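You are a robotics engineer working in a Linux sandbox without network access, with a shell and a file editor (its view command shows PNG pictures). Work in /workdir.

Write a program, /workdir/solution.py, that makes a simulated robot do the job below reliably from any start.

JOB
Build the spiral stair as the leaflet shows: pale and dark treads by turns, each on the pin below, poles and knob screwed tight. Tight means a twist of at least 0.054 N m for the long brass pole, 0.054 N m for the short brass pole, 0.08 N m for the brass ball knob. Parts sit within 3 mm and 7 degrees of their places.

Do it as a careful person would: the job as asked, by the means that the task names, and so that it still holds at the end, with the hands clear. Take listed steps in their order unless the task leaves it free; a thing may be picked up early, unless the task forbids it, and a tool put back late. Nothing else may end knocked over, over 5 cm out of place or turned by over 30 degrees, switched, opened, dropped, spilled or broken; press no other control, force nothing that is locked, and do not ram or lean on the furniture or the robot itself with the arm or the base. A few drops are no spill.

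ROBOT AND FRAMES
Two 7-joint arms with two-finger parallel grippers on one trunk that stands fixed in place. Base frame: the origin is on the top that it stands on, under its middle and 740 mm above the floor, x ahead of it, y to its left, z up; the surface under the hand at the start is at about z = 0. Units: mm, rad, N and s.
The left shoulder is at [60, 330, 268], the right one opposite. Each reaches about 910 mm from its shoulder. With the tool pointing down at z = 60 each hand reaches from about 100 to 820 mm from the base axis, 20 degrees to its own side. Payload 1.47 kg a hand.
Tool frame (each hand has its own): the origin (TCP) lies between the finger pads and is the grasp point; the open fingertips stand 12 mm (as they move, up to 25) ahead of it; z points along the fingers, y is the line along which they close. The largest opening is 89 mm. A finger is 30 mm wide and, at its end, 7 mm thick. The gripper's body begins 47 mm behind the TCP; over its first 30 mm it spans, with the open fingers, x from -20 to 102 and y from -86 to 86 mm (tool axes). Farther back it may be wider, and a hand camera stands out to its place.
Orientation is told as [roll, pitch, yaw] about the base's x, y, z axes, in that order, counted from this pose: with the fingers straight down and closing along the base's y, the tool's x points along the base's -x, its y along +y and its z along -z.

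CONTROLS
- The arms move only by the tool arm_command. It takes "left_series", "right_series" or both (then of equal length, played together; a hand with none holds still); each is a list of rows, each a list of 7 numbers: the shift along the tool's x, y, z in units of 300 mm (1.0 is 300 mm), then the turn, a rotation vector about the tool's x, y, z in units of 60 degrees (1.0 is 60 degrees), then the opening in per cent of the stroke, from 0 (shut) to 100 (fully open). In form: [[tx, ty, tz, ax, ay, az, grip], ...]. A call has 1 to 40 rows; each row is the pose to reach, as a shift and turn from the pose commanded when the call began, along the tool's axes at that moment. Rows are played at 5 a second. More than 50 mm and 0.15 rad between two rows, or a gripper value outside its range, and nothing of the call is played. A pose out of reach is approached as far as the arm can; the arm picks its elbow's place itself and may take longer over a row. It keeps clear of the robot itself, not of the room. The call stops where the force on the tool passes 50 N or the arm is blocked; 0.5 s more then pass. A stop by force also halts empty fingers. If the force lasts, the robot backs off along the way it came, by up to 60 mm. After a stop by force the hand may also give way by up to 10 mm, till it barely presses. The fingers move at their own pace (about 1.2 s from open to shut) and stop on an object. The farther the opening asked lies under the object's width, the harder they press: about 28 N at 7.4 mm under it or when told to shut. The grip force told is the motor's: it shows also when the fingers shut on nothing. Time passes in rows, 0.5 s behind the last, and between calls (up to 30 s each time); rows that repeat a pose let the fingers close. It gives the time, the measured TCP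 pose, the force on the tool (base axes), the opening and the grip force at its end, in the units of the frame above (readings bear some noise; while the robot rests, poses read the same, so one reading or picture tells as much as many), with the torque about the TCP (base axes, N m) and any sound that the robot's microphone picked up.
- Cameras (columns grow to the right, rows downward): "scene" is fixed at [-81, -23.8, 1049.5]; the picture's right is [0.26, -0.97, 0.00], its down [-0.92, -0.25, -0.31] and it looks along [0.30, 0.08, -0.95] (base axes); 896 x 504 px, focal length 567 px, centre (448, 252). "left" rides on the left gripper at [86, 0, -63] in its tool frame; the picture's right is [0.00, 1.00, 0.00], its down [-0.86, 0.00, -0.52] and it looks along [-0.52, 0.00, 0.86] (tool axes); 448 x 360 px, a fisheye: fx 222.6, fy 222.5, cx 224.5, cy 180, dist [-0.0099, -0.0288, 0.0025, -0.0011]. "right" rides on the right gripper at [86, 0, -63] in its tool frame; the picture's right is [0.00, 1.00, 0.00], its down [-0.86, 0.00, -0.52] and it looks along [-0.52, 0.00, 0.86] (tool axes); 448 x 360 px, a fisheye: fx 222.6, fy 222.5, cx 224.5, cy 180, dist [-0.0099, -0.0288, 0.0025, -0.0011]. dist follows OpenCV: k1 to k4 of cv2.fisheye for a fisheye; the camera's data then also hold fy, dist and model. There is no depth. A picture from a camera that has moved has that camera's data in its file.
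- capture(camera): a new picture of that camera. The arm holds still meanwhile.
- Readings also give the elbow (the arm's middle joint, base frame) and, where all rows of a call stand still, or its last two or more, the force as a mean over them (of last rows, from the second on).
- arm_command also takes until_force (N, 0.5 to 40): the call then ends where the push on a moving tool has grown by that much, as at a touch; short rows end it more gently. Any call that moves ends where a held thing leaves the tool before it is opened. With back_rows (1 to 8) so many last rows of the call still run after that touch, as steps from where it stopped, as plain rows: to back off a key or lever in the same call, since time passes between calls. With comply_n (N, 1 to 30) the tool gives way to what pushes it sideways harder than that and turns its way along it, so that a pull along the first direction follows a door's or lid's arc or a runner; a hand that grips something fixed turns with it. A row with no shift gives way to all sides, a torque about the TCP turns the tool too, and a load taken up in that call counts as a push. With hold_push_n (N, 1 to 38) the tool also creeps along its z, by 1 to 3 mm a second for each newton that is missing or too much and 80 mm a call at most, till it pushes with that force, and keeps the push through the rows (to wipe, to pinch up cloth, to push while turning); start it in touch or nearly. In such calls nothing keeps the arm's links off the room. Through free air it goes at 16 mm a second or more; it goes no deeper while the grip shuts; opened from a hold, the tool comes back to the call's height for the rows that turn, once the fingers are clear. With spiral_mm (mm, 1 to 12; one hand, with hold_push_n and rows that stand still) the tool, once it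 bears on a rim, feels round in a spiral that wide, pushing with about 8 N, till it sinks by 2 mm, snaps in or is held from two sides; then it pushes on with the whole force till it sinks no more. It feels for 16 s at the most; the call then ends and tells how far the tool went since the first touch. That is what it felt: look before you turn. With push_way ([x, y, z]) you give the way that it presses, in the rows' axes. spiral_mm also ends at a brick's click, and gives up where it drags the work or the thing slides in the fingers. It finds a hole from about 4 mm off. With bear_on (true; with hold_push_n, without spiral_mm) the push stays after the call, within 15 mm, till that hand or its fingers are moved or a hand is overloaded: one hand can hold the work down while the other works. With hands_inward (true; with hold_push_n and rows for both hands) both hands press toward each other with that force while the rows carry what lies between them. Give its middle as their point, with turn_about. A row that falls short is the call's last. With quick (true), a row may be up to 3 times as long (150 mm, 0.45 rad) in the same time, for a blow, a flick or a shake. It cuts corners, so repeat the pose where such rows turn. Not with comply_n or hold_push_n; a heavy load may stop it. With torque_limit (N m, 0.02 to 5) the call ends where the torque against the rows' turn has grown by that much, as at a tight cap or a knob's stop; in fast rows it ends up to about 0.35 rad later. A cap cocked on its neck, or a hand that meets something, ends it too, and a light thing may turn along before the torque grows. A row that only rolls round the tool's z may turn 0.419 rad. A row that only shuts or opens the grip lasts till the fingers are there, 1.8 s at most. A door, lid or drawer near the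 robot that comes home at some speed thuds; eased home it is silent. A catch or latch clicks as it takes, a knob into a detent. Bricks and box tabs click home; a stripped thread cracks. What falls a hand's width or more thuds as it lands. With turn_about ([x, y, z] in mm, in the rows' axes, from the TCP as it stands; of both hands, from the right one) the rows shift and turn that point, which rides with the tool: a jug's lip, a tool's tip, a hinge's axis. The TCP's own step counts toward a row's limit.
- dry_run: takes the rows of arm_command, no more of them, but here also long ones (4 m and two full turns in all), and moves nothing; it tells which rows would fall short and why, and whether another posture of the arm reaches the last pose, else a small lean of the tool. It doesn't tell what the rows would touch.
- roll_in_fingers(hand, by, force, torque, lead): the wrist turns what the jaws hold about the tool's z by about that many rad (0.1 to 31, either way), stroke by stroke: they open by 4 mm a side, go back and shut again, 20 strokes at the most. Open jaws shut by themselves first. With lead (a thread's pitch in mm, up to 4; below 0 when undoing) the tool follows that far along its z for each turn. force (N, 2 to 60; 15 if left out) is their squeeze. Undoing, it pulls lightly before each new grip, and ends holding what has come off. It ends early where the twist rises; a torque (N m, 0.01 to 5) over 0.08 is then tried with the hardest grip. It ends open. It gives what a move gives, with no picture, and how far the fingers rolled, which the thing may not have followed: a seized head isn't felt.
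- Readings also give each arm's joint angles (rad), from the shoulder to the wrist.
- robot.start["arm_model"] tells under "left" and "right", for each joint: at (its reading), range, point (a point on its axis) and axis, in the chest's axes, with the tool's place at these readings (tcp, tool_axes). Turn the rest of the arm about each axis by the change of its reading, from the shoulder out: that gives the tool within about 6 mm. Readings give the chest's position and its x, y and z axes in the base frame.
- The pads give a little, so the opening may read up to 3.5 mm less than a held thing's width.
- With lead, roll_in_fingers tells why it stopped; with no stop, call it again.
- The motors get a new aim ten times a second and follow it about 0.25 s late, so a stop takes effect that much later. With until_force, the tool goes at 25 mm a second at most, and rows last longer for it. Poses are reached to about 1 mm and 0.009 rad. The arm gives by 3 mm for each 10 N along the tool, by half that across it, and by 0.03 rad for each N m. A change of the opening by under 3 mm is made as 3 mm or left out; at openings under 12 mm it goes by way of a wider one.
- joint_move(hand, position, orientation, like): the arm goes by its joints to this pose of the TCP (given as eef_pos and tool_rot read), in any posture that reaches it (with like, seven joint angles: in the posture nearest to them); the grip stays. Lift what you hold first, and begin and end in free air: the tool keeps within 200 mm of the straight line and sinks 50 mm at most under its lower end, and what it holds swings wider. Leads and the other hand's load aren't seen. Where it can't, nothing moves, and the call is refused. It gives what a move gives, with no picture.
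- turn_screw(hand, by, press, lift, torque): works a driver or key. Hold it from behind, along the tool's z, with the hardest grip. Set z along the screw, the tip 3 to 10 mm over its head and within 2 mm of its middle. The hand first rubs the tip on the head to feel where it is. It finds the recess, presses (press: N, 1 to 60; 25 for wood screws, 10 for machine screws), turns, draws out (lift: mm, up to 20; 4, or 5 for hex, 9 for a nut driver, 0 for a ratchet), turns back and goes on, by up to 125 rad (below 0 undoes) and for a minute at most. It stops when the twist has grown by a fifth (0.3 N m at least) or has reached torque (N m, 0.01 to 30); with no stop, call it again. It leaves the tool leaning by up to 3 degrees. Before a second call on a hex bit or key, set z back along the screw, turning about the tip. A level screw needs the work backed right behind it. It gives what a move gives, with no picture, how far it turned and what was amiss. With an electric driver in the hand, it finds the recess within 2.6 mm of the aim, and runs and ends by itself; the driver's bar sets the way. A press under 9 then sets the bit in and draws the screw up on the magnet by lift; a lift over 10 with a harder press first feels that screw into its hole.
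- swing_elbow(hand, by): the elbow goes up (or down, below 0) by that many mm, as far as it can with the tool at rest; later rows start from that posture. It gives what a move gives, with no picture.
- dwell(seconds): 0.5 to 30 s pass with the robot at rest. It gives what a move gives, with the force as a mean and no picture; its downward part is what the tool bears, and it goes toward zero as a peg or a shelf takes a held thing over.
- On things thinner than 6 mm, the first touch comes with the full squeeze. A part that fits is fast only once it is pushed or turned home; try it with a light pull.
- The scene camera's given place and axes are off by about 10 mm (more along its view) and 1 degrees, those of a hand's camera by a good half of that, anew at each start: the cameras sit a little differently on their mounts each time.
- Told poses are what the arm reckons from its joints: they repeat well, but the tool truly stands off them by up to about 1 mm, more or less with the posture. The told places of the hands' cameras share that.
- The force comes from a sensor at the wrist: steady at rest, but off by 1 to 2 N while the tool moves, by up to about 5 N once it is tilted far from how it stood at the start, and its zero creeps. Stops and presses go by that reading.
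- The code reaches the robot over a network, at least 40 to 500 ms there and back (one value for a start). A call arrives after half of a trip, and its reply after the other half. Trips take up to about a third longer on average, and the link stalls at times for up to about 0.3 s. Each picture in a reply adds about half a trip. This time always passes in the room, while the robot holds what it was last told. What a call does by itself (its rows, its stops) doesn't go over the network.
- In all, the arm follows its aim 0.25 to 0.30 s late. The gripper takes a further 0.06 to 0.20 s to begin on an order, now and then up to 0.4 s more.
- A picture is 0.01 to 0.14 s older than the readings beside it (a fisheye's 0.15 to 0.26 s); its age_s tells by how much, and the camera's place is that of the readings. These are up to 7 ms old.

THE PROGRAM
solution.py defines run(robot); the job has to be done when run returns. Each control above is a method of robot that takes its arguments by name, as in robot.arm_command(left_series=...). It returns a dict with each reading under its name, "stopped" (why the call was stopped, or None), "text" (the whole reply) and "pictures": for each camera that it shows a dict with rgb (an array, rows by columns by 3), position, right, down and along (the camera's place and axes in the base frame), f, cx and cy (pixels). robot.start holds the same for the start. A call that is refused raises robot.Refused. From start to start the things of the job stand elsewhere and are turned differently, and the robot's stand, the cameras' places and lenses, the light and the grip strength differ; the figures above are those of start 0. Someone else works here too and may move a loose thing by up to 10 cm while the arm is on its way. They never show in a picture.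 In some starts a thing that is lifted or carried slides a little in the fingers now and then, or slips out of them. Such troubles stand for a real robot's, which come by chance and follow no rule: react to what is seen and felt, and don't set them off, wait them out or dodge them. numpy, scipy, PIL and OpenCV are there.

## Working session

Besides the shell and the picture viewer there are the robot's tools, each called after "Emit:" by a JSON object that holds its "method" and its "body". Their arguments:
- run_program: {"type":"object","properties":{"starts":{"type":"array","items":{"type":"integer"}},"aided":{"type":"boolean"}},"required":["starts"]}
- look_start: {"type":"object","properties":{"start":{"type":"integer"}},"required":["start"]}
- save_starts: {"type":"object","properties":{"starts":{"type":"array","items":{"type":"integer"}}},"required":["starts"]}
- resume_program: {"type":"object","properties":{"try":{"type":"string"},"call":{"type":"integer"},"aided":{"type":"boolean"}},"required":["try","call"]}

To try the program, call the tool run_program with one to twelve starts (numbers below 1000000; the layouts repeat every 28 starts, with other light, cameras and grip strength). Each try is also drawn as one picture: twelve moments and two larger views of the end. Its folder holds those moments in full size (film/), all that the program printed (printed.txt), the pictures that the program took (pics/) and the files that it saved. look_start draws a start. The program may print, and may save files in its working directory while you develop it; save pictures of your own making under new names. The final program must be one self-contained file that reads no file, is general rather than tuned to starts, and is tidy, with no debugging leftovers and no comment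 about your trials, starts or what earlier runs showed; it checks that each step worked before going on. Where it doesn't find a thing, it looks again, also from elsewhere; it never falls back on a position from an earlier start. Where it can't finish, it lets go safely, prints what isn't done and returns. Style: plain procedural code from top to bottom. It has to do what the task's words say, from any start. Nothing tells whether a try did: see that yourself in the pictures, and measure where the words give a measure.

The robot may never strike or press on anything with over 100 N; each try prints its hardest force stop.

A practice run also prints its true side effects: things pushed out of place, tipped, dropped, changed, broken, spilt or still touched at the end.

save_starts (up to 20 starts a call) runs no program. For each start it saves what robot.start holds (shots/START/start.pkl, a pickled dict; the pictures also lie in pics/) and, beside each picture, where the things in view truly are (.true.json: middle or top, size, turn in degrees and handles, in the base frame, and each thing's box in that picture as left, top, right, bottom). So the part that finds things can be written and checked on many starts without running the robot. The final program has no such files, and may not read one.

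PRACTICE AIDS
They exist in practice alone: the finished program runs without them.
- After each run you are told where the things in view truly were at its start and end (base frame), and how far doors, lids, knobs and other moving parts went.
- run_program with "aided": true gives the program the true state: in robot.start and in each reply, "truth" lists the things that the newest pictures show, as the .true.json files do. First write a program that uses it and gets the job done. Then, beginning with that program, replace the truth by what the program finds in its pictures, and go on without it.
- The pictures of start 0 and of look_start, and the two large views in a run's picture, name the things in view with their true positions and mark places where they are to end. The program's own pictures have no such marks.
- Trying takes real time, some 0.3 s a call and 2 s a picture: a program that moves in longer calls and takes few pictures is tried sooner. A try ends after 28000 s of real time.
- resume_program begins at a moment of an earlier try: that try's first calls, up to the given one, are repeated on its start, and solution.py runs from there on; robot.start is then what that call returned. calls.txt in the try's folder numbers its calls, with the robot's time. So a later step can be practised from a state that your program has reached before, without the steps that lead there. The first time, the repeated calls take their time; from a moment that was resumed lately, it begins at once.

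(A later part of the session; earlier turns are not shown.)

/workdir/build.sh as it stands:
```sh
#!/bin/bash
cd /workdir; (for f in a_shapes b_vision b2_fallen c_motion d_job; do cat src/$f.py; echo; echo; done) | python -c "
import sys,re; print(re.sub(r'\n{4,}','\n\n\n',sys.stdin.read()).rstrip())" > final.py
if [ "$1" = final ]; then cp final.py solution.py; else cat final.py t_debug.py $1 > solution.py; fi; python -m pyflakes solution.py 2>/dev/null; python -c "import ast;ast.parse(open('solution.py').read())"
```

```bash
cd /workdir && cat src/d_job.py
```

```text
# ---------------------------------------------------------------- taking stock

# Where the cameras look from: ahead of the plinth, out to the arm's own side, height, pitch, turn in degrees.
PLINTH_TOUR = [(-70, 0, 230, 0.1, 20), (80, 20, 250, 0.2, 180)]
CLOSE_TOUR = [(-70, 0, 240, 0.1, 60), (30, 70, 240, 0.3, 100), (30, -70, 240, 0.3, 100)]
WIDE_TOUR = {"left": [(0, -40, 300, 0.4, 100), (-20, 220, 310, 0.2, 60), (60, 330, 310, 0.3, 120)],
             "right": [(20, -30, 320, 0.3, 80), (20, 160, 310, 0.3, 100), (0, 310, 310, 0.3, 90)]}


def look(job, arm):
    return make_view(job.robot.capture(camera=arm.name)["pictures"][arm.name], arm)


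def tour(job, arm, stops):
    """Pictures from these stops, or from higher up where something is in the way."""
    views = []
    if arm.grip < 100:
        set_grip(job, arm, 100)
    for ahead, out, height, pitch, degrees in stops:
        for more in (0, 40, 80, 120, 160):
            pose = camera_over(job.bench.middle + [ahead, -arm.side * out], height + more, pitch, -arm.side * degrees * DEG)
            if find_route(job, arm, pose, 12):
                travel(job, arm, pose)
                views.append(look(job, arm))
                break
    return views


def stair(job):
    return [(part.kind, part.place) for part in job.built]


def set_stair(job, pose):
    for part in job.built:
        part.pose = chain((np.array([*pose[0][:2], MAT_TOP]), spin(heading(pose[1]))), part.place)


def seats(job, step):
    """The poses in which a part can go on the stair; a round one can go on at any turn."""
    p, R = chain(job.built[0].pose, step.place)
    return [(p, R)] if step.kind in WEDGE else [(p, spin(a)) for a in np.arange(0, 360, 30) * DEG]


def tip_height(job):
    """How high the topmost stud's tip stands."""
    return MAT_TOP + BOSS_TOP + STUD + sum(POLE_BODY.get(part.kind, 0) for part in job.built)


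def on_pole(job, pose):
    return norm(pose[0][:2] - job.built[0].pose[0][:2]) < 5


def first_sight(views):
    """The plinth's pose and quality in the best of these pictures from cameras that are not calibrated yet."""
    return max([(None, 0.0)] + [find_stair([view], (120, 520, -340, 170), alone("plinth"), DEPTH_ERRORS) for view in views],
               key=lambda entry: entry[1])


def find_bench(job):
    """Find the plinth, learn how the hand cameras sit, and return the pictures taken meanwhile."""
    right, left = job.arms["right"], job.arms["left"]
    views = tour(job, right, [(0, 90, 330, 0.3, 90)]) + tour(job, left, [(0, 140, 330, 0.3, 90)])
    pose, mark = first_sight(views)
    for stop in ((-40, 170, 330, 0.3, 60), (0, 30, 330, 0.3, 110)):
        if mark < 0.5:
            park(job, left)
            pose, mark = first_sight(tour(job, right, [stop]))
    if mark < 0.5:
        raise Trouble("the plinth is not to be seen")
    job.bench, job.built = bench_round(*pose[0][:2]), [Record(kind="plinth", place=(np.zeros(3), np.eye(3)))]
    set_stair(job, pose)
    for arm in (left, right):
        park(job, partner(job, arm))
        views += tour(job, arm, WIDE_TOUR[arm.name][::-1])
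        for change in ((0, 0, 0, 0, 0), (20, 40, 40, 0.1, 30), (-20, -30, 60, 0, -40)):
            views += tour(job, arm, np.array(PLINTH_TOUR) + change)
            if pose := calibrate([view for view in views if view.arm is arm], job.built[0].pose):
                break
        else:
            raise Trouble(f"the {arm.name} camera does not make out the plinth")
        job.bench = bench_round(*pose[0][:2])
        set_stair(job, pose)
    return views


def follow_stair(job, views):
    """Find the stair again, where it was or anywhere near. Returns whether it was found."""
    x, y, _ = job.built[0].pose[0]
    near = best_views(views, job.built[0].pose[0])
    poses = [fit(near, stair(job), (job.built[0].pose[0], spin(a) @ job.built[0].pose[1]), LEVEL) for a in (0, 4 * DEG, -4 * DEG)]
    pose, mark = max(((pose, quality(near, stair(job), pose)) for pose in poses), key=lambda entry: entry[1])
    if mark < 0.4:
        pose, mark = max((pose, mark), find_stair(views, (x - 160, x + 160, y - 200, y + 200), stair(job)),
                         key=lambda entry: entry[1])
    if mark > 0.3:
        set_stair(job, pose)
    return mark > 0.3


def left_on_pole(job, views, kind):
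    """A step that hangs on the pole at whatever height and turn, or None."""
    seat = chain(job.built[0].pose, job.steps[0].place)[0]
    near = best_views(views, seat + 30 * UP, 4)
    guesses = [(seat + z * UP, spin(a) @ DROOP)
               for z in np.arange(0, tip_height(job) - seat[2], 3) for a in np.arange(0, 360, 4) * DEG]
    part = near and best_fit(near, kind, likeliest(near, kind, guesses, 5), (1, 1, 5, 0.05, 0.05, 0.3), outlines(job.built))
    return part if part and part.quality > GOOD and on_pole(job, part.pose) and part.pose[0][2] > seat[2] - 5 else None


def missing(job):
    """The kinds of the parts that are still needed and have not been found."""
    kinds = [step.kind for step in job.steps]
    for part in job.loose:
        kinds.remove(part.kind)
    return kinds


def tell_colours(job, views, before):
    """Treads that have not moved keep their colour; of the others the lightest are the pale ones."""
    treads, unknown = [part for part in job.loose if part.kind == "tread"], []
    for part in treads:
        same = [old for old in before if old.kind == "tread" and old.seen and at_pose(old.pose, part.pose, 8, 0.2)]
        part.pale, part.seen = bool(same) and same[0].pale, True
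        unknown += [] if same else [(brightness(views, part), part)]
    lacking = sum(step.pale for step in job.steps) - sum(part.pale for part in treads)
    for rank, (light, part) in enumerate(sorted(unknown, key=lambda entry: -entry[0])):
        part.seen = "tread" not in missing(job)
        part.pale = rank < lacking if part.seen else light > 1.15


def take_stock(job, views, spots=()):
    """Find the stair and the parts that are still to go on it; fallen ones are looked for round the spots.
    Returns whether all were found."""
    if not follow_stair(job, views):
        return False
    x, y = job.bench.middle
    area, before, doubtful = (x - 230, x + 260, y - 470, y + 470), job.loose, []
    job.loose, job.blocked = [], []
    for part in find_steps(views, area, job.built, len(job.steps) + 10) if len(job.steps) > 1 else ():
        (job.loose if part.quality > GOOD and part.kind in missing(job) else doubtful).append(part)
    for kind in POLE_BODY:
        if kind in missing(job):
            poles = [part for part in job.loose if part.kind in POLE_BODY]
            job.loose += filter(None, [find_pole(views, area, kind, job.built, poles)])
    feet = [part.pose[0] for part in job.loose if part.kind in POLE_BODY]
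    if len(feet) == 2 and abs(norm(feet[0] - feet[1]) - 56) < 4:
        job.fixtures = [Record(kind="holder", pose=((feet[0] + feet[1]) / 2, spin(np.arctan2(*(feet[0] - feet[1])[1::-1]))))]
    knob = find_knob(views, area, outlines(things(job)), job.built)
    job.loose += [knob] if knob and knob.quality > GOOD else []
    if job.steps[0].kind in WEDGE and job.steps[0].kind in missing(job):
        job.loose += filter(None, [left_on_pole(job, views, job.steps[0].kind)])
    hints = [middle_of(part)[:2] for part in doubtful[:2] + [knob] if part and part.quality > 0.42 and part.kind in missing(job)]
    for spot in [*spots[:1], *hints, *spots[1:]]:
        for kind in missing(job)[:3]:
            job.loose = apart(job.loose + list(filter(None, [find_fallen(views, kind, spot, outlines(things(job)))])))
    tell_colours(job, views, before)
    return not missing(job)


def survey(job, part=None):
    """Look closely where a part was last and over the whole mat, and again from elsewhere while any is missing."""
    views, spots = [], []
    if part:
        spots = [middle_of(part)[:2]]
        ahead, left = spots[0] - job.bench.middle
        arm = job.arms[HANDS[int(left > 0)]]
        park(job, partner(job, arm))
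        views += tour(job, arm, np.array(CLOSE_TOUR) + [ahead, abs(left), 50 * (part.kind in POLE_BODY), 0, 0])
    for ahead, out, degrees in ((0, 0, 0), (-50, 45, -30), (45, -45, 30)):
        for arm in sorted(job.arms.values(), key=lambda arm: arm.parked):
            park(job, partner(job, arm))
            views += tour(job, arm, np.array(WIDE_TOUR[arm.name]) + [ahead, out, 0, 0, degrees])
        everywhere = [job.bench.middle + [x, y] for y in (0, 190, -190, 380, -380) for x in (110, -90)]
        if take_stock(job, views, spots + everywhere * (ahead != 0)):
            return


# ---------------------------------------------------------------- ways to hold a part

OPENING = 45   # per cent, round a part
HOVER = 75.0


def grip_of(spot, between, R, width, mark=0.0, mounts=False, back=0.0):
    """A way to hold a part, with a spot of it at a point between the fingers: the tool's pose in the part's axes, the
    width it takes, a mark against it, whether the part can go on the stair like that, and how far the hand has to
    come and go along its fingers."""
    return Record(pose=(spot - R @ between, R), width=width, mark=mark, mounts=mounts, back=back)


def slant(pitch, yaw):
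    return tool_axes(0, pitch * DEG, yaw * DEG)


def clear_of_rest(kind, grip, way):
    """Whether an open hand that comes from this way misses what stands up on a step, other than what it grips."""
    rest = SPHERES[kind][SPHERES[kind][:, 2] > 7]
    rest = rest[norm(rest[:, :2] - outward(grip.pose, 22 * UP)[:2]) > 8]
    return all(box_gap(hand_boxes(OPENING * 0.89), np.c_[inward(shifted(grip.pose, far * way), rest[:, :3]), rest[:, 3]]) > 1
               for far in range(0, 60, 10))


def step_grips(kind):
    """A step is mounted by its hub, with the hand leaning back so that the pole passes between palm and camera.
    To be shifted it may be taken from any side, a tread also by its baluster."""
    behind = WEDGE[kind] / DEG - 180
    mounting = [grip_of(9.9 * UP, [4, 0, 25], slant(28, behind + aside), 24, abs(aside) / 6, True)
                for aside in range(-45, 46, 15)]
    stances = [(8.5, 0, 0), (10.5, -4, 22), (11.5, -4, 40), (10.5, 4, -22)]
    stances += [(11.5, 0, 0), (12.5, -6, 22), (12.5, -8, 40), (12, -6, 55), (12, 6, -45)]   # for one that leans on the mat's edge
    shifting = [grip_of(height * UP, [x, 0, 25], slant(pitch, behind + aside), 24, abs(pitch) / 10 + height - 8.5)
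                for height, x, pitch in stances for aside in range(0, 360, 20)]
    if kind == "tread":
        shifting += [grip_of(np.array([*polar(63.2, 10.5), height]), [4 * np.sign(pitch), 0, 25], slant(pitch, yaw),
                             2.5, 12 + 3 * (pitch < 0))
                     for height, pitch in ((28, 26), (32, 40), (36, 55), (28, -26), (32, -40)) for yaw in range(0, 360, 20)]
    return mounting + [grip for grip in shifting if clear_of_rest(kind, grip, UP)]


def step_pinches(kind):
    """A step that has fallen over is pinched by the faces of its plate or of its hub."""
    middle, half = WEDGE[kind] / DEG, WEDGE[kind] / DEG - 1.2   # its sides run this far to the left and right
    edges = [(np.add(polar(along, middle + side * half), polar(2, middle + side * (half + 90))), middle + side * (half + 90), 6)
             for side in (1, -1) for along in (34, 58)]
    edges += [((0, 0), middle + aside, RISE) for aside in (135, 180, 225)]
    pinches = []
    for xy, outside, width in edges:
        for aside in (0, 25, -25, 50, -50):
            z = np.array([*polar(-1, outside + aside), 0])
            pinches += [grip_of(np.array([*xy, width / 2]), [0, 0, 25 if width < RISE else 20],
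                                np.array([np.cross(y, z), y, z]).T, width, abs(aside) / 10, back=25) for y in (UP, -UP)]
    return [grip for grip in pinches if clear_of_rest(kind, grip, -grip.pose[1][:, 2])]


def lying_grips(spot, between, rest, widths):
    """Grips on a round part that lies like this; widths tells what it measures at each turn of the hand."""
    grips = [grip_of(rest @ spot, between, slant(pitch, yaw + back), width, width / 2 + abs(pitch - 5) / 10)
             for pitch in (0, 30, -30) for yaw, width in widths.items() for back in (0, 180)]
    for grip in grips:
        grip.pose = chain((np.zeros(3), rest.T), grip.pose)
    return grips


def knob_grips():
    """Along its axis to screw it on, slanting to stand it up, and from any side to shift it as it stands or lies."""
    ball_middle, turns = BALL_MIDDLE * UP, range(0, 360, 30)
    return ([grip_of(ball_middle, [0, 0, 15], slant(0, yaw), 24, 0, True) for yaw in turns]
            + [grip_of(ball_middle, [0, 0, 18], slant(pitch, 180), 24, abs(pitch - 53) / 3) for pitch in (48, 53, 58)]
            + [grip_of(ball_middle, [0, 0, 18], slant(30, yaw), 24, 10) for yaw in turns]
            + lying_grips(16 * UP, [0, 0, 19], KNOB_LYING, {0: 24, 15: 24, -15: 24, 40: 31, -40: 31, 65: 33, -65: 33, 90: 31}))


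def pole_grips(body):
    """Along its axis to screw it on, slanting to stand it up, and across to shift it as it lies."""
    middle = (body / 2 + 8) * UP
    return ([grip_of((body - 9) * UP, [0, 0, 0], slant(0, yaw), 12, 0, True) for yaw in range(0, 360, 30)]
            + [grip_of(middle, [-4, 0, 24], slant(-pitch, 0), 12, abs(pitch - 45) / 3) for pitch in (35, 45, 55)]
            + [grip_of(middle, [4, 0, 23], slant(59, 180), 12, 5)]
            + lying_grips(middle, [0, 0, 22], turn([0, 90 * DEG, 0]), {0: 12}))


GRIPS = {"tread": step_grips("tread"), "landing": step_grips("landing"), "knob": knob_grips(),
         **{kind: pole_grips(body) for kind, body in POLE_BODY.items()}}
PINCHES = {kind: step_pinches(kind) for kind in WEDGE}


# ---------------------------------------------------------------- planning a step

def drawn_back(tool, grip):
    return shifted(tool, -grip.back * tool[1][:, 2])


def hover(job, pose):
    """How far a part has to be lifted from a pose to be clear."""
    return max(HOVER, (tip_height(job) + 15 - pose[0][2]) * on_pole(job, pose))


def room(job, arm, tool, grip, rise, cloud):
    """The smallest gap round an open hand that comes down on a pose."""
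    near = drawn_back(tool, grip)
    over = shifted(near, rise * UP)
    q = posture(arm, over) if tool[1][2, 2] < -0.5 else None
    if not within_limits(arm, q, 0.15):
        return -np.inf
    return line_gap(job, arm, q, sweep(over, near, 30) + [tool] * bool(grip.back), OPENING * 0.89, cloud)[0]


def imagine(job, arm, tool, part=None, grip=None):
    """The job and the arm as they would be with this hand at a pose, holding a part, and the other at rest."""
    arms = {name: Record(**vars(real)) for name, real in job.arms.items()}
    for ghost in arms.values():
        ghost.aim = tool if ghost.name == arm.name else rest_pose(job, ghost)
        ghost.q, ghost.width, ghost.grip = posture(ghost, ghost.aim), OPENING * 0.89, OPENING
    arms[arm.name].held, arms[arm.name].in_hand = part, grip and invert(grip.pose)
< truncated lines 295-450 >
...E and not has_fallen(part) else 0.33):
        raise Trouble("it is no longer where it was")
    part.pose = seen.pose


def pick_up(job, arm, part, grip):
    park(job, partner(job, arm))
    arm.grip, lift = OPENING, hover(job, part.pose)
    travel(job, arm, shifted(drawn_back(chain(part.pose, grip.pose), grip), lift * UP))
    see_again(job, part, look(job, arm))
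    tool = chain(part.pose, grip.pose)
    near = drawn_back(tool, grip)
    move(job, arm, shifted(near, (lift - 5) * UP))
    if (feel(job, arm, shifted(near, 8 * UP), 6) or grip.back and feel(job, arm, near, 5, 2.0) or feel(job, arm, tool, 5, 1.5)):
        if norm(arm.pose[0] - tool[0]) > 4:
            raise Trouble("something is in the fingers' way")
        rise(job, arm, 1.5)
    set_grip(job, arm, 0)
    if abs(arm.width - grip.width) > max(0.22 * grip.width, 1.6):
        set_grip(job, arm, OPENING)
        raise Trouble("the fingers did not close on it as they should")
    arm.held, arm.in_hand, arm.holding = part, chain(invert(arm.pose), part.pose), grip
    arm.in_hand[0][1] = invert(grip.pose)[0][1]   # the fingers have centred it
    if on_pole(job, part.pose) and feel(job, arm, shifted(arm.aim, (lift - 10) * UP), 15):
        raise Trouble("it does not come off the pole")
    rise(job, arm, 10 if on_pole(job, part.pose) else lift)
    check_hold(job, arm)


def see_load(job, arm, view):
    """Measure how the held part sits in the fingers, where it may have slid. Returns whether it was made out."""
    check_hold(job, arm)
    kind = arm.held.kind
    if kind == "knob":   # its ball hides the rest
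        return True

    def slid(x, z, pitch, twist):
        R, pinch = turn([0, pitch, 0]) @ turn(twist * arm.in_hand[1][:, 2]), np.array([0, 0, 20])
        return chain(view.tool, chain((pinch - R @ pinch + [x, 0, z], R), arm.in_hand))

    slides, pitches = (0, 3, 6, 9, -4), (0, 0.04, -0.04, 0.1, -0.1, 0.2, -0.2, 0.35, -0.35)
    if kind in WEDGE:
        ways = product((-3, 0, 3, 6), slides, pitches, np.arange(-18, 19, 3) * DEG)
        guesses = [slid(0, z, 0, 0) for z in slides] + [slid(0, 0, pitch, 0) for pitch in pitches[1:]]
        guesses += likeliest([view], kind, [slid(*how) for how in ways], 3)
        freedom, doubt = (3, 3, 3, 0.1, 0.1, 0.1), 0.04
    else:   # a pole points away from the camera, so that a slide is easily seen where there is none
        guesses = [slid(0, z, pitch, 0) for z, pitch in product(slides[:4], pitches[:7])]
        freedom, doubt = (1, 1, 0.1, 0.01, 0.01, 0.01), 0.2
    seen, other = best_fit([view], kind, guesses[:1], freedom), best_fit([view], kind, guesses[1:], freedom)
    seen = other if other.quality > seen.quality + doubt else seen
    if seen.quality > 0.35:
        arm.in_hand = chain(invert(view.tool), seen.pose)
    return seen.quality > 0.35


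def let_go(job, arm, by):
    release(job, arm)
    set_grip(job, arm, OPENING)
    if arm.holding.back:
        move(job, arm, drawn_back(arm.aim, arm.holding), 3)
    rise(job, arm, by)


def put_down(job, arm, pose):
    travel(job, arm, shifted(chain(pose, invert(arm.in_hand)), HOVER * UP))
    see_load(job, arm, look(job, arm))
    tool = chain(pose, invert(arm.in_hand))
    move(job, arm, shifted(tool, (HOVER - 5) * UP))
    if not feel(job, arm, shifted(tool, 6 * UP), 6):
        feel(job, arm, shifted(tool, -6 * UP), 4, 1.0)
    if height_over(arm, tool) > 8:
        job.blocked.append(Record(kind=arm.held.kind, pose=pose))
        raise Trouble("something lies where it was to be put down")
    part = arm.held
    let_go(job, arm, HOVER)
    part.pose = shifted(part.pose, (pose[0][2] - part.pose[0][2]) * UP)


def put_aside(job, arm):
    """Put the held part down wherever there is room for it."""
    part = arm.held
    grip = Record(**{**vars(arm.holding), "pose": invert(arm.in_hand)})
    hold = Record(arm=arm, grip=grip, over=shifted(arm.aim, 20 * UP), clouds=clouds_for(job, arm, part))
    way = first_that_fits(job, part, [hold], resting_places(job, part))
    put_down(job, arm, way.goal if way else part.pose)


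# ---------------------------------------------------------------- building

PROBES = [(0, 0)] + [polar(size, a) for size, count in ((1.0, 6), (1.9, 12)) for a in np.arange(count) * 360 / count]
SIDEWAYS_STIFFNESS = 2.5   # N per mm
SINKS = {"tread": 7, "landing": 7, "long pole": 4.5, "short pole": 4.5, "knob": 2}   # at least, once it is past the rim
PINS = {"plinth": np.array([*polar(57.2, 120), 32]), "tread": np.array([*polar(57.2, 30), 20])}
TIGHT = {"long pole": 0.085, "short pole": 0.085, "knob": 0.135}   # N m, over half as much again as is asked
THREAD = {"long pole": 6 * np.pi, "short pole": 6 * np.pi, "knob": 12 * np.pi}   # the turn that runs it down


def see_axis(job, step, view, blockers):
    """Where the stair's axis stands at its top. A step goes by the pole, a round part by the boss or hub round the stud."""
    top = [part for part in job.built if part.kind in POLE_BODY][-1] if step.kind in WEDGE else job.built[-1]
    blockers, freedom = blockers + outlines(part for part in job.built if part is not top), (2, 2, 0.01, 1e-4, 1e-4, 1e-4)
    if step.kind in WEDGE:
        return fit([view], alone(top.kind), top.pose, freedom, (3, 2, 1.5), blockers)[0][:2]
    guesses = [shifted(top.pose, [x, y, 0]) for x, y in product((0, -2, 2), repeat=2)]
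    return best_fit([view], "hub" if top.kind in WEDGE else "boss", guesses, freedom, blockers).pose[0][:2]


def line_up(job, arm, step, seat):
    """Hold the part beside the stair's top, and measure both in one picture. Returns the tool's pose with the
    part seated."""
    travel(job, arm, beside_stair(job, step.kind, seat, chain(seat, invert(arm.in_hand))))
    view = look(job, arm)
    if not see_load(job, arm, view):
        raise Trouble("it cannot be made out in the fingers")
    load = chain(view.tool, arm.in_hand)
    blockers = [(step.kind, load)]
    pose = fit([view], stair(job), job.built[0].pose, LEVEL, blockers=blockers)
    if quality([view], stair(job), pose, blockers) < 0.3:
        raise Trouble("the stair is no longer where it was")
    set_stair(job, pose)
    R = seats(job, step)[0][1] if step.kind in WEDGE else upright(load[1][:, 2]) @ load[1]
    return chain((np.array([*see_axis(job, step, view, blockers), seat[0][2]]), R), invert(arm.in_hand))


def enter(job, arm, tool, rim):
    """Lower the part past a rim that lies this high over its seat, trying round about if it catches there.
    Returns the tool's pose with the part seated."""
    if feel(job, arm, shifted(tool, (rim + 5) * UP), 6, 2.5):
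        raise Trouble("it does not go over the stud")
    probes, heights, level, sinks = list(PROBES), {}, rim + 1, SINKS[arm.held.kind]
    highest = rim + (3 if arm.held.kind in WEDGE else 7)   # a step can also catch on the stud, above its rim
    while probes:
        probe = probes.pop(0)
        aim = shifted(tool, [*probe, 0])
        move(job, arm, shifted(aim, (level + 4) * UP), 10)
        unloaded = arm.force
        feel(job, arm, shifted(aim, (rim - 8) * UP), 4, 0.5)
        check_hold(job, arm)
        heights[probe] = height_over(arm, aim)
        if heights[probe] < level - sinks:
            return shifted(aim, (arm.force - unloaded) * [1, 1, 0] / SIDEWAYS_STIFFNESS)
        rise(job, arm, level + 4 - heights[probe])
        level, deepest = np.clip(heights[probe], level, highest), min(heights, key=heights.get)
        if heights[deepest] < level - sinks:   # the rim lies higher than was thought: it had gone past it there
            probes.insert(0, deepest)
    raise Trouble("it does not go on")


def turn_to_pin(job, arm):
    """Take a close look at the held step and the one below. Returns the turn that brings its hole over the pin."""
    view = look(job, arm)
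    see_load(job, arm, view)
    load, below = chain(view.tool, arm.in_hand), [part for part in job.built if part.kind in PINS][-1]
    guesses = [(below.pose[0], spin(a * DEG) @ below.pose[1]) for a in (0, 2, -2, 4, -4)]
    blockers = [(arm.held.kind, load)] + outlines(part for part in job.built if part is not below)
    seen = best_fit([view], below.kind, guesses, (1, 1, 1, 0.02, 0.02, 0.06), blockers)
    x, y, _ = inward(load, outward(seen.pose if seen.quality > 0.35 else below.pose, PINS[below.kind]))
    return np.arctan2(y, x)


def thread_on(job, arm, tool):
    """Slide a step down the pole and on to the pin below."""
    poles = np.vstack([spheres_at(part.kind, chain(invert(tool), part.pose)) for part in job.built if part.kind in POLE_BODY])
    if box_gap(hand_boxes(40), poles) < -1:
        raise Trouble("it has slid so that the hand would meet the pole")
    tool = enter(job, arm, tool, tip_height(job) - STUD - chain(tool, arm.in_hand)[0][2])
    hub = chain(tool, arm.in_hand)[0]
    if feel(job, arm, shifted(tool, 8 * UP), 9) and height_over(arm, tool) > 10:
        raise Trouble("it sticks on the pole")
    miss = turn_to_pin(job, arm)
    for _ in range(4):
        tool = chain((hub, spin(np.clip(miss, -6 * DEG, 6 * DEG))), shifted(tool, -hub))
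        move(job, arm, shifted(tool, 7 * UP), 5)
        feel(job, arm, shifted(tool, -3 * UP), 5, 1.0)
        miss = turn_to_pin(job, arm)
        if abs(miss) < 1.3 * DEG and height_over(arm, tool) < 2.2:
            return
        rise(job, arm, 6)
    raise Trouble("it does not go down on its pin")


def roll(job, arm, **how):
    reply = take_readings(job, job.robot.roll_in_fingers(hand=arm.name, force=20, **how))
    arm.aim, arm.grip = arm.pose, arm.width / 0.89
    return abs(reply["fingers rolled"]), reply["stopped"] or ""


def screw_on(job, arm, tool):
    """Set a pole or the knob on the stud below, run it down and tighten it."""
    tool = enter(job, arm, tool, STUD)
    move(job, arm, shifted(tool, (height_over(arm, tool) + 1.5) * UP), 5)   # takes off any sideways load, which would cock it
    feel(job, arm, tool, 4, 0.5)
    total, stopped = 0.0, ""
    while not stopped and total < THREAD[arm.held.kind] + 20:
        rolled, stopped = roll(job, arm, by=31, torque=TIGHT[arm.held.kind], lead=1.0)
        total += max(rolled, 1)
    if "torque asked" not in stopped or total < 0.7 * THREAD[arm.held.kind]:
        roll(job, arm, by=-min(total + 6, 31), lead=-1.0)
        set_grip(job, arm, 0)
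        raise Trouble("the thread does not take")


def lift_clear(job, arm):
    """Raise a hand, over the pole's tip if it is at the stair."""
    at_stair = job.built and norm(arm.aim[0][:2] - job.built[0].pose[0][:2]) < 60
    feel(job, arm, shifted(arm.aim, max(tip_height(job) + 60 - arm.aim[0][2] if at_stair else 0, 25) * UP), 15, 5)


def mount(job, arm, step, seat):
    for last in (False, True):
        try:
            tool = line_up(job, arm, step, seat)
            clear = height_over(arm, tool)
            move(job, arm, shifted(tool, clear * UP))
            (thread_on if step.kind in WEDGE else screw_on)(job, arm, tool)
            break
        except Trouble as trouble:
            if last or arm.held is None:
                raise
            print(f"{step.name}: {trouble}; lining it up again")
            lift_clear(job, arm)
    part = arm.held
    let_go(job, arm, clear + (15 if step.kind in WEDGE else 45))
    place = chain(step.place, (np.zeros(3), DROOP if step.kind in WEDGE else np.eye(3)))
    done = Record(kind=step.kind, place=place, pose=chain(job.built[0].pose, place))
    if step.kind in WEDGE:
        check_seated(job, done, look(job, arm))
    job.loose = [other for other in job.loose if other is not part]
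    job.built.append(done)


def check_seated(job, part, view):
    seen = best_fit([view], part.kind, [part.pose], (2, 2, 2, 0.05, 0.05, 0.1), outlines(job.built))
    if seen.quality < 0.3 or not at_pose(seen.pose, part.pose, 6, 6 * DEG):
        raise Trouble("it does not sit as it should")


def back_off(job):
    """After a mishap: lift the hands clear and put down what they still hold."""
    for arm in job.arms.values():
        if not arm.parked:
            if arm.held is None and arm.grip < OPENING:
                set_grip(job, arm, OPENING)
            lift_clear(job, arm)
        if arm.held:
            check_hold(job, arm)
            put_aside(job, arm)


def try_step(job, step):
    """One try at a step. Returns whether the part is on; if not, job.last is the part that was handled."""
    job.last = None
    job.last, moves = choose(job, step)
    for way in moves:
        try:
            pick_up(job, way.arm, job.last, way.grip)
        except Trouble:
            job.failed.append((way.arm, chain(job.last.pose, way.grip.pose)))
            raise
        if way.on_stair:
            mount(job, way.arm, step, way.goal)
        else:
            put_down(job, way.arm, way.goal)
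    return moves[-1].on_stair


def do_step(job, step):
    for tries in range(12):
        try:
            if tries:
                back_off(job)
                survey(job, job.last)
            if try_step(job, step):
                return
        except (Trouble, job.robot.Refused) as trouble:
            print(f"{step.name}: {trouble}")
    raise Trouble(f"too many tries at the {step.name} went wrong")


def clear_hands(job):
    for arm in sorted(job.arms.values(), key=lambda arm: arm.parked):
        try:
            if arm.held:
                feel(job, arm, shifted(arm.aim, -arm.aim[0][2] * UP), 5)
                let_go(job, arm, HOVER)
            park(job, arm)
        except (Trouble, job.robot.Refused) as trouble:
            print(f"the {arm.name} hand is not clear: {trouble}")


def leaflet():
    """The steps in their order, each with its place in the plinth's axes."""
    def entry(name, kind, height, angle=0.0, pale=False):
        return Record(name=name, kind=kind, pale=pale, place=((BOSS_TOP + height) * UP, spin(angle)))

    treads = [entry(f"tread {k + 1}", "tread", k * RISE, FIRST_PIN + k * 30 * DEG, k % 2 == 0) for k in range(11)]
    return ([entry("long pole", "long pole", 0)] + treads[:7]
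            + [entry("short pole", "short pole", POLE_BODY["long pole"])] + treads[7:]
            + [entry("landing", "landing", 11 * RISE, FIRST_PIN + 330 * DEG), entry("knob", "knob", sum(POLE_BODY.values()))])


def new_job(robot):
    job = Record(robot=robot, arms={name: make_arm(robot.start, name) for name in HANDS}, bench=bench_round(320, 0),
                 built=[], loose=[], fixtures=[], blocked=[], failed=[], last=None, margin=4, steps=leaflet())
    take_readings(job, robot.start)
    for arm in job.arms.values():
        arm.aim = arm.pose
    return job


def run(robot):
    job = new_job(robot)
    try:
        if not take_stock(job, find_bench(job)):
            survey(job)
        while job.steps:
            do_step(job, job.steps[0])
            print(job.steps.pop(0).name, "is on")
    except (Trouble, robot.Refused) as trouble:
        print(f"Stopping: {trouble}. Not done: {', '.join(step.name for step in job.steps)}.")
    clear_hands(job)
```

```bash
cd /workdir && cat ent3.py; sed -n 290,452p src/d_job.py
```

```text
import re,glob,sys,ast,numpy as np
P=[(0,0)]+[(s*np.cos(a),s*np.sin(a)) for s,c in ((1,6),(1.9,12)) for a in np.arange(c)*2*np.pi/c]
rows=[]
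for f in sorted(sum((glob.glob(f'runs/{r}_start*/debug.txt') for r in sys.argv[1:]),[])):
    cur=None; on=False
    for l in open(f):
        m=re.search(r'choose ([a-z ]+?( \d+)?):.* (left|right) y(-?\d+) l28',l)
        if 'choose' in l: cur=m and (m.group(1),m.group(3),int(m.group(4))); on=False
        if not cur: continue
        if 'see_load' in l: d=ast.literal_eval(re.search(r' d(\[.*?\])',l).group(1))
        if 'line_up' in l:
            on=True; feels=[]; ty=float(re.search(r'tool .* y(-?[\d.]+)',l).group(1)); dl=d
            st,ax,tl=[np.array(ast.literal_eval(x))[:2] for x in re.findall(r'(\[-?[\d.]+, .*?\])',l)]
        m=re.search(r'feel (\w+) off (\[.*?\]) F(\[.*?\])',l)
        if m and on: feels.append((ast.literal_eval(m.group(2)),ast.literal_eval(m.group(3))))
        if on and ('turn_to_pin' in l or 'does not go' in l):
            on=False
            if 'does not' in l or not feels: continue
            k=len(feels)-1; e=np.array(P[k])+np.array(feels[-1][0][:2])*0.5+(np.array(feels[-1][1][:2])-(np.array(feels[0][1][:2]) if k else 0))/2.5
            cam=(ax-tl)/np.linalg.norm(ax-tl)
            rows.append(dict(run=f.split('/')[1],step=cur[0],hand=cur[1],k=k,e=e,cam=cam,diff=st-ax,d=dl))
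import pickle; pickle.dump(rows,open('/tmp/ent3.pkl','wb'))
def feats(r):
    c=r['cam']; n=np.array([-c[1],c[0]]); L=r['hand']=='left'
    return np.array([[L,0],[0,L],[1-L,0],[0,1-L],c,n,c*(r['diff']@c),n*(r['diff']@n),c*r['d'][0],n*r['d'][1],c*r['d'][2]],float).T
for name,sel in (('long',lambda r:r['step'] in [f'tread {i}' for i in range(1,8)]),('short',lambda r:r['step'] not in [f'tread {i}' for i in range(1,8)])):
    R=[r for r in rows if sel(r)]
    A=np.vstack([feats(r) for r in R]); y=np.concatenate([r['e'] for r in R]); b=np.linalg.lstsq(A,y,rcond=None)[0]
    se=np.sqrt(np.diag(np.linalg.inv(A.T@A)))*np.std(y-A@b)
    print(name,len(R),'rms',np.sqrt(np.mean(y**2)).round(2),'->',np.std(y-A@b).round(2))
    for n,v,s in zip('Lx Ly Rx Ry cam side diff_c diff_n dx dy dz'.split(),b,se): print('   ',n,round(v,2),'+-',round(s,2))
    E=np.array([[r['e']@r['cam'],np.cross(r['cam'],r['e'])] for r in R]); print('   cam frame sd',E.std(0).round(2))
    for k in sorted({r['step'] for r in R}): print('   ',k,np.mean([r['e'] for r in R if r['step']==k],0).round(2),np.mean([r['cam'] for r in R if r['step']==k],0).round(1),np.mean([r['diff'] for r in R if r['step']==k],0).round(2))
    arms = {name: Record(**vars(real)) for name, real in job.arms.items()}
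    for ghost in arms.values():
        ghost.aim = tool if ghost.name == arm.name else rest_pose(job, ghost)
        ghost.q, ghost.width, ghost.grip = posture(ghost, ghost.aim), OPENING * 0.89, OPENING
    arms[arm.name].held, arms[arm.name].in_hand = part, grip and invert(grip.pose)
    return Record(**{**vars(job), "arms": arms}), arms[arm.name]


def clouds_for(job, arm, part):
    """The obstacles for a hand that works on a part: all, and those other than the stair's poles."""
    resting = imagine(job, arm, rest_pose(job, arm), part)
    return obstacles(*resting), obstacles(*resting, [other for other in job.built if other.kind in POLE_BODY])


def holds_at(job, part, pose, grips):
    """The holds that have room to take a part from a pose, the best first."""
    found, rise = [], hover(job, pose)
    for arm in job.arms.values():
        clouds = clouds_for(job, arm, part)
        for grip in grips:
            tool = chain(pose, grip.pose)
            gap = room(job, arm, tool, grip, rise, clouds[int(on_pole(job, pose))])
            failures = sum(arm is other and at_pose(tool, tried, 10, 0.4) for other, tried in job.failed)
            if gap > job.margin and failures < 2 and (grip.mounts or not on_pole(job, pose)):
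                found.append(Record(arm=arm, grip=grip, over=shifted(drawn_back(tool, grip), rise * UP), clouds=clouds,
                                    merit=min(gap, 12) - grip.mark - 20 * failures - norm(tool[0] - arm.points[0]) / 60))
    return sorted(found, key=lambda hold: -hold.merit)


def beside_stair(job, kind, seat, tool):
    """The tool's pose that holds a part clear over the stair and so far aside that the camera sees the stud."""
    tops = np.vstack([spheres_at(part.kind, part.pose) for part in job.built])
    clear = max(tip_height(job) + 10, (tops[:, 2] + tops[:, 3]).max() + 6 if kind in WEDGE else 0)
    toward_camera = tool[1][:, 0] * [1, 1, 0] / norm(tool[1][:2, 0])
    return shifted(tool, toward_camera * (42 if kind in WEDGE else -22) + (clear - seat[0][2]) * UP)


def first_that_fits(job, part, holds, goals, on_stair=False):
    """The first hold with room and a clear way to bring a part to one of these poses, as a move."""
    for hold in holds:
        arm, grip = hold.arm, hold.grip
        for goal in goals:
            tool = chain(goal, grip.pose)
            over = beside_stair(job, part.kind, goal, tool) if on_stair else shifted(tool, HOVER * UP)
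            if (arm.side * (tool[0][1] - job.bench.middle[1]) < 200
                    and room(job, arm, tool, grip, over[0][2] - tool[0][2] + 15, hold.clouds[on_stair]) > 5
                    and find_route(*imagine(job, arm, hold.over, part, grip), over)):
                if not find_route(*imagine(job, arm, rest_pose(job, arm)), hold.over):
                    break
                if find_route(*imagine(job, arm, over), rest_pose(job, arm)):
                    return Record(arm=arm, grip=grip, goal=goal, on_stair=on_stair)
    return None


def places_for(job, part, turns):
    """Poses, turned like these about the vertical, in which a part touches the mat where that is freest."""
    cloud = np.vstack([spheres_at(other.kind, other.pose) for other in things(job) + job.blocked if other is not part])
    spots = np.array([[*(job.bench.middle + [x, y]), MAT_TOP] for x in range(-40, 111, 15) for y in range(-330, 331, 15)])
    merits = np.minimum((cdist(spots[:, :2], cloud[:, :2]) - cloud[:, 3]).min(1), 110) - norm(spots - part.pose[0]) / 25
    middle, poses = SPHERES[part.kind][:, :3].mean(0), []
    for _ in range(5):
        spot = spots[merits.argmax()]
        merits[norm(spots - spot) < 70] = -np.inf
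        for R in [spin(a) @ R for R in turns for a in np.arange(0, 360, 45) * DEG]:
            poses.append((spot - [*(R @ middle)[:2], lowest(part.kind, R)], R))
    return [pose for pose in poses if sphere_gap(spheres_at(part.kind, pose), cloud) > 8]


def has_fallen(part):
    return part.kind in WEDGE and lean(part.pose[1]) > 40 * DEG


def resting_places(job, part):
    """Where a part can be put down: upright or, a round one, lying. A fallen step is let go on an edge,
    so tilted that it settles upright."""
    if has_fallen(part):
        way = turn_between(part.pose[1], upright(part.pose[1][:, 2]) @ part.pose[1])
        return [pose for tilt in (40, 55)
                for pose in places_for(job, part, [turn(way * (1 - tilt * DEG / norm(way))) @ part.pose[1]])]
    lying = [] if part.kind in WEDGE else [KNOB_LYING if part.kind == "knob" else turn([0, 90 * DEG, 0])]
    return places_for(job, part, [np.eye(3)]) + (places_for(job, part, lying) if lying else [])


def moves_by_way_of(job, step, part, pose, places, stops):
    """Moves that bring a part from a pose on to the stair, putting it down at so many of these places between."""
    if not stops:
        grips = [grip for grip in GRIPS[part.kind] if grip.mounts and (part.kind in WEDGE or lean(pose[1]) < 0.3)]
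        last = first_that_fits(job, part, holds_at(job, part, pose, grips), seats(job, step), True)
        return last and [last]
    hopeful = list(places)
    for hold in holds_at(job, part, pose, GRIPS[part.kind])[:20]:
        while first := first_that_fits(job, part, [hold], hopeful):
            rest = moves_by_way_of(job, step, part, first.goal, places, stops - 1)
            if rest:
                return [first] + rest
            hopeful = [place for place in hopeful if place is not first.goal]
    return None


def shift_aside(job, part, places):
    """The move, if there is one, that brings a part to one of these places."""
    grips = PINCHES[part.kind] if has_fallen(part) else GRIPS[part.kind]
    return list(filter(None, [first_that_fits(job, part, holds_at(job, part, part.pose, grips), places)]))


def choose(job, step):
    """The part to take for a step, and the fewest moves that get it on to the stair or, if it has fallen, upright.
    One that has fallen or lies on something else comes first. Failing all that, it is shifted just as it lies,
    or else a part next to it is; as a last resort the hand makes do with less room, and may brush the cloths."""
    parts = [part for part in job.loose if part.kind == step.kind and (step.kind != "tread" or part.pale == step.pale)]
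    parts.sort(key=lambda part: norm(part.pose[0] - job.built[0].pose[0]))
    astray = [part for part in parts if has_fallen(part) or middle_of(part)[2] > SPHERES[part.kind][:, 2].mean() + MAT_TOP + 5]
    for group in (astray, [part for part in parts if all(part is not other for other in astray)]):
        for stops in range(3):
            for part in group:
                if not has_fallen(part):
                    moves = moves_by_way_of(job, step, part, part.pose, resting_places(job, part) if stops else [], stops)
                else:
                    moves = [] if stops else shift_aside(job, part, resting_places(job, part))
                if moves:
                    return part, moves
    neighbours = [other for other in job.loose if any(0 < norm(middle_of(other) - middle_of(part)) < 130 for part in parts)]
    for part in parts + neighbours:
        if moves := shift_aside(job, part, resting_places(job, part) + places_for(job, part, [part.pose[1]])):
            return part, moves
    if parts and job.margin:
        return choose(Record(**{**vars(job), "margin": 0, "bench": bench_round(*job.bench.middle, cloths=False)}), step)
    raise Trouble("no hand has room to take it" if parts else "it is not to be seen")


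# ---------------------------------------------------------------- taking and putting down

def check_hold(job, arm):
    if arm.width < 1.2:
        raise Trouble(f"the {release(job, arm).kind} is no longer in the fingers")


def height_over(arm, tool):
    return arm.pose[0][2] - tool[0][2]


def rise(job, arm, by):
    move(job, arm, shifted(arm.aim, by * UP), 20)


def see_again(job, part, view):
    """Measure a part from close by, just before it is taken."""
    blockers = outlines(other for other in things(job) if other is not part)
    if part.kind == "knob":
        ball_middle = outward(part.pose, BALL_MIDDLE * UP)
        seen = best_fit([view], "knob", [part.pose], (8, 8, 0.1, 0.002, 0.002, 0.3), blockers)
        other = knob_at([view], ball_middle, blockers)
        seen = other if other.quality > seen.quality + 0.05 else seen
        if seen.pose[1][:, 2] @ part.pose[1][:, 2] < 0.9:
            raise Trouble("it lies another way than it seemed")
    else:
        guesses = [shifted(part.pose, [dx, dy, 0]) for dx, dy in ((0, 0), (3, 0), (-3, 0), (0, 3), (0, -3))]
        freedom = ((8, 8, 1, 0.03, 0.03, 0.1) if part.kind in WEDGE else
                   (8, 8, 0.3, 0.002, 0.002, 0.1 if lean(part.pose[1]) > 0.3 else 1e-4))
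        seen = best_fit([view], part.kind, guesses, freedom, blockers)
    if seen.quality < (0.42 if part.kind in WEDGE and not has_fallen(part) else 0.33):
        raise Trouble("it is no longer where it was")
    part.pose = seen.pose
```

```bash
cd /workdir && python ent3.py 039 040 042 045 2>&1 | head -50
```

```text
/workdir/ent3.py:32: DeprecationWarning: Arrays of 2-dimensional vectors are deprecated. Use arrays of 3-dimensional vectors instead. (deprecated in NumPy 2.0)
  E=np.array([[r['e']@r['cam'],np.cross(r['cam'],r['e'])] for r in R]); print('   cam frame sd',E.std(0).round(2))
long 336 rms 0.41 -> 0.36
    Lx -0.15 +- 0.03
    Ly 0.12 +- 0.03
    Rx -0.08 +- 0.03
    Ry -0.03 +- 0.03
    cam 0.05 +- 0.02
    side 0.0 +- 0.02
    diff_c 0.35 +- 0.04
    diff_n -0.07 +- 0.08
    dx 0.02 +- 0.02
    dy -0.1 +- 0.03
    dz -0.08 +- 0.03
   cam frame sd [0.44 0.36]
    tread 1 [-0.2  -0.01] [-0.5  0.8] [0.17 0.04]
    tread 2 [-0.18  0.04] [-0.9  0. ] [0.01 0.23]
    tread 3 [-0.12 -0.05] [-0.9 -0.1] [-0.02  0.14]
    tread 4 [-0.27  0.04] [-0.6 -0.7] [-0.17 -0.32]
    tread 5 [-0.12  0.15] [-0.1 -1. ] [-0.02 -0.18]
    tread 6 [ 0.05 -0.19] [ 0.4 -0.8] [ 0.11 -0.16]
    tread 7 [-0.04  0.02] [ 0.7 -0.6] [0.01 0.03]
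short 239 rms 0.38 -> 0.36
    Lx -0.01 +- 0.05
    Ly -0.08 +- 0.05
    Rx 0.04 +- 0.04
    Ry 0.03 +- 0.04
    cam 0.06 +- 0.04
    side 0.07 +- 0.03
    diff_c 0.2 +- 0.04
    diff_n 0.13 +- 0.06
    dx 0.05 +- 0.03
    dy -0.03 +- 0.03
    dz 0.0 +- 0.04
   cam frame sd [0.4  0.34]
    landing [-0.1   0.12] [-0.6  0.7] [-0.07  0.4 ]
    tread 10 [0.06 0.08] [0.4 0.9] [0.46 0.2 ]
    tread 11 [-0.    0.08] [0.1 0.9] [0.27 0.12]
    tread 8 [0.17 0.03] [ 0.9 -0.1] [ 0.65 -0.13]
    tread 9 [0.15 0.04] [0.8 0.5] [0.5  0.11]
```

```bash
cd /workdir && cp -r src src_046 && ./build.sh && wc -l solution.py
```

```text
1920 solution.py
```

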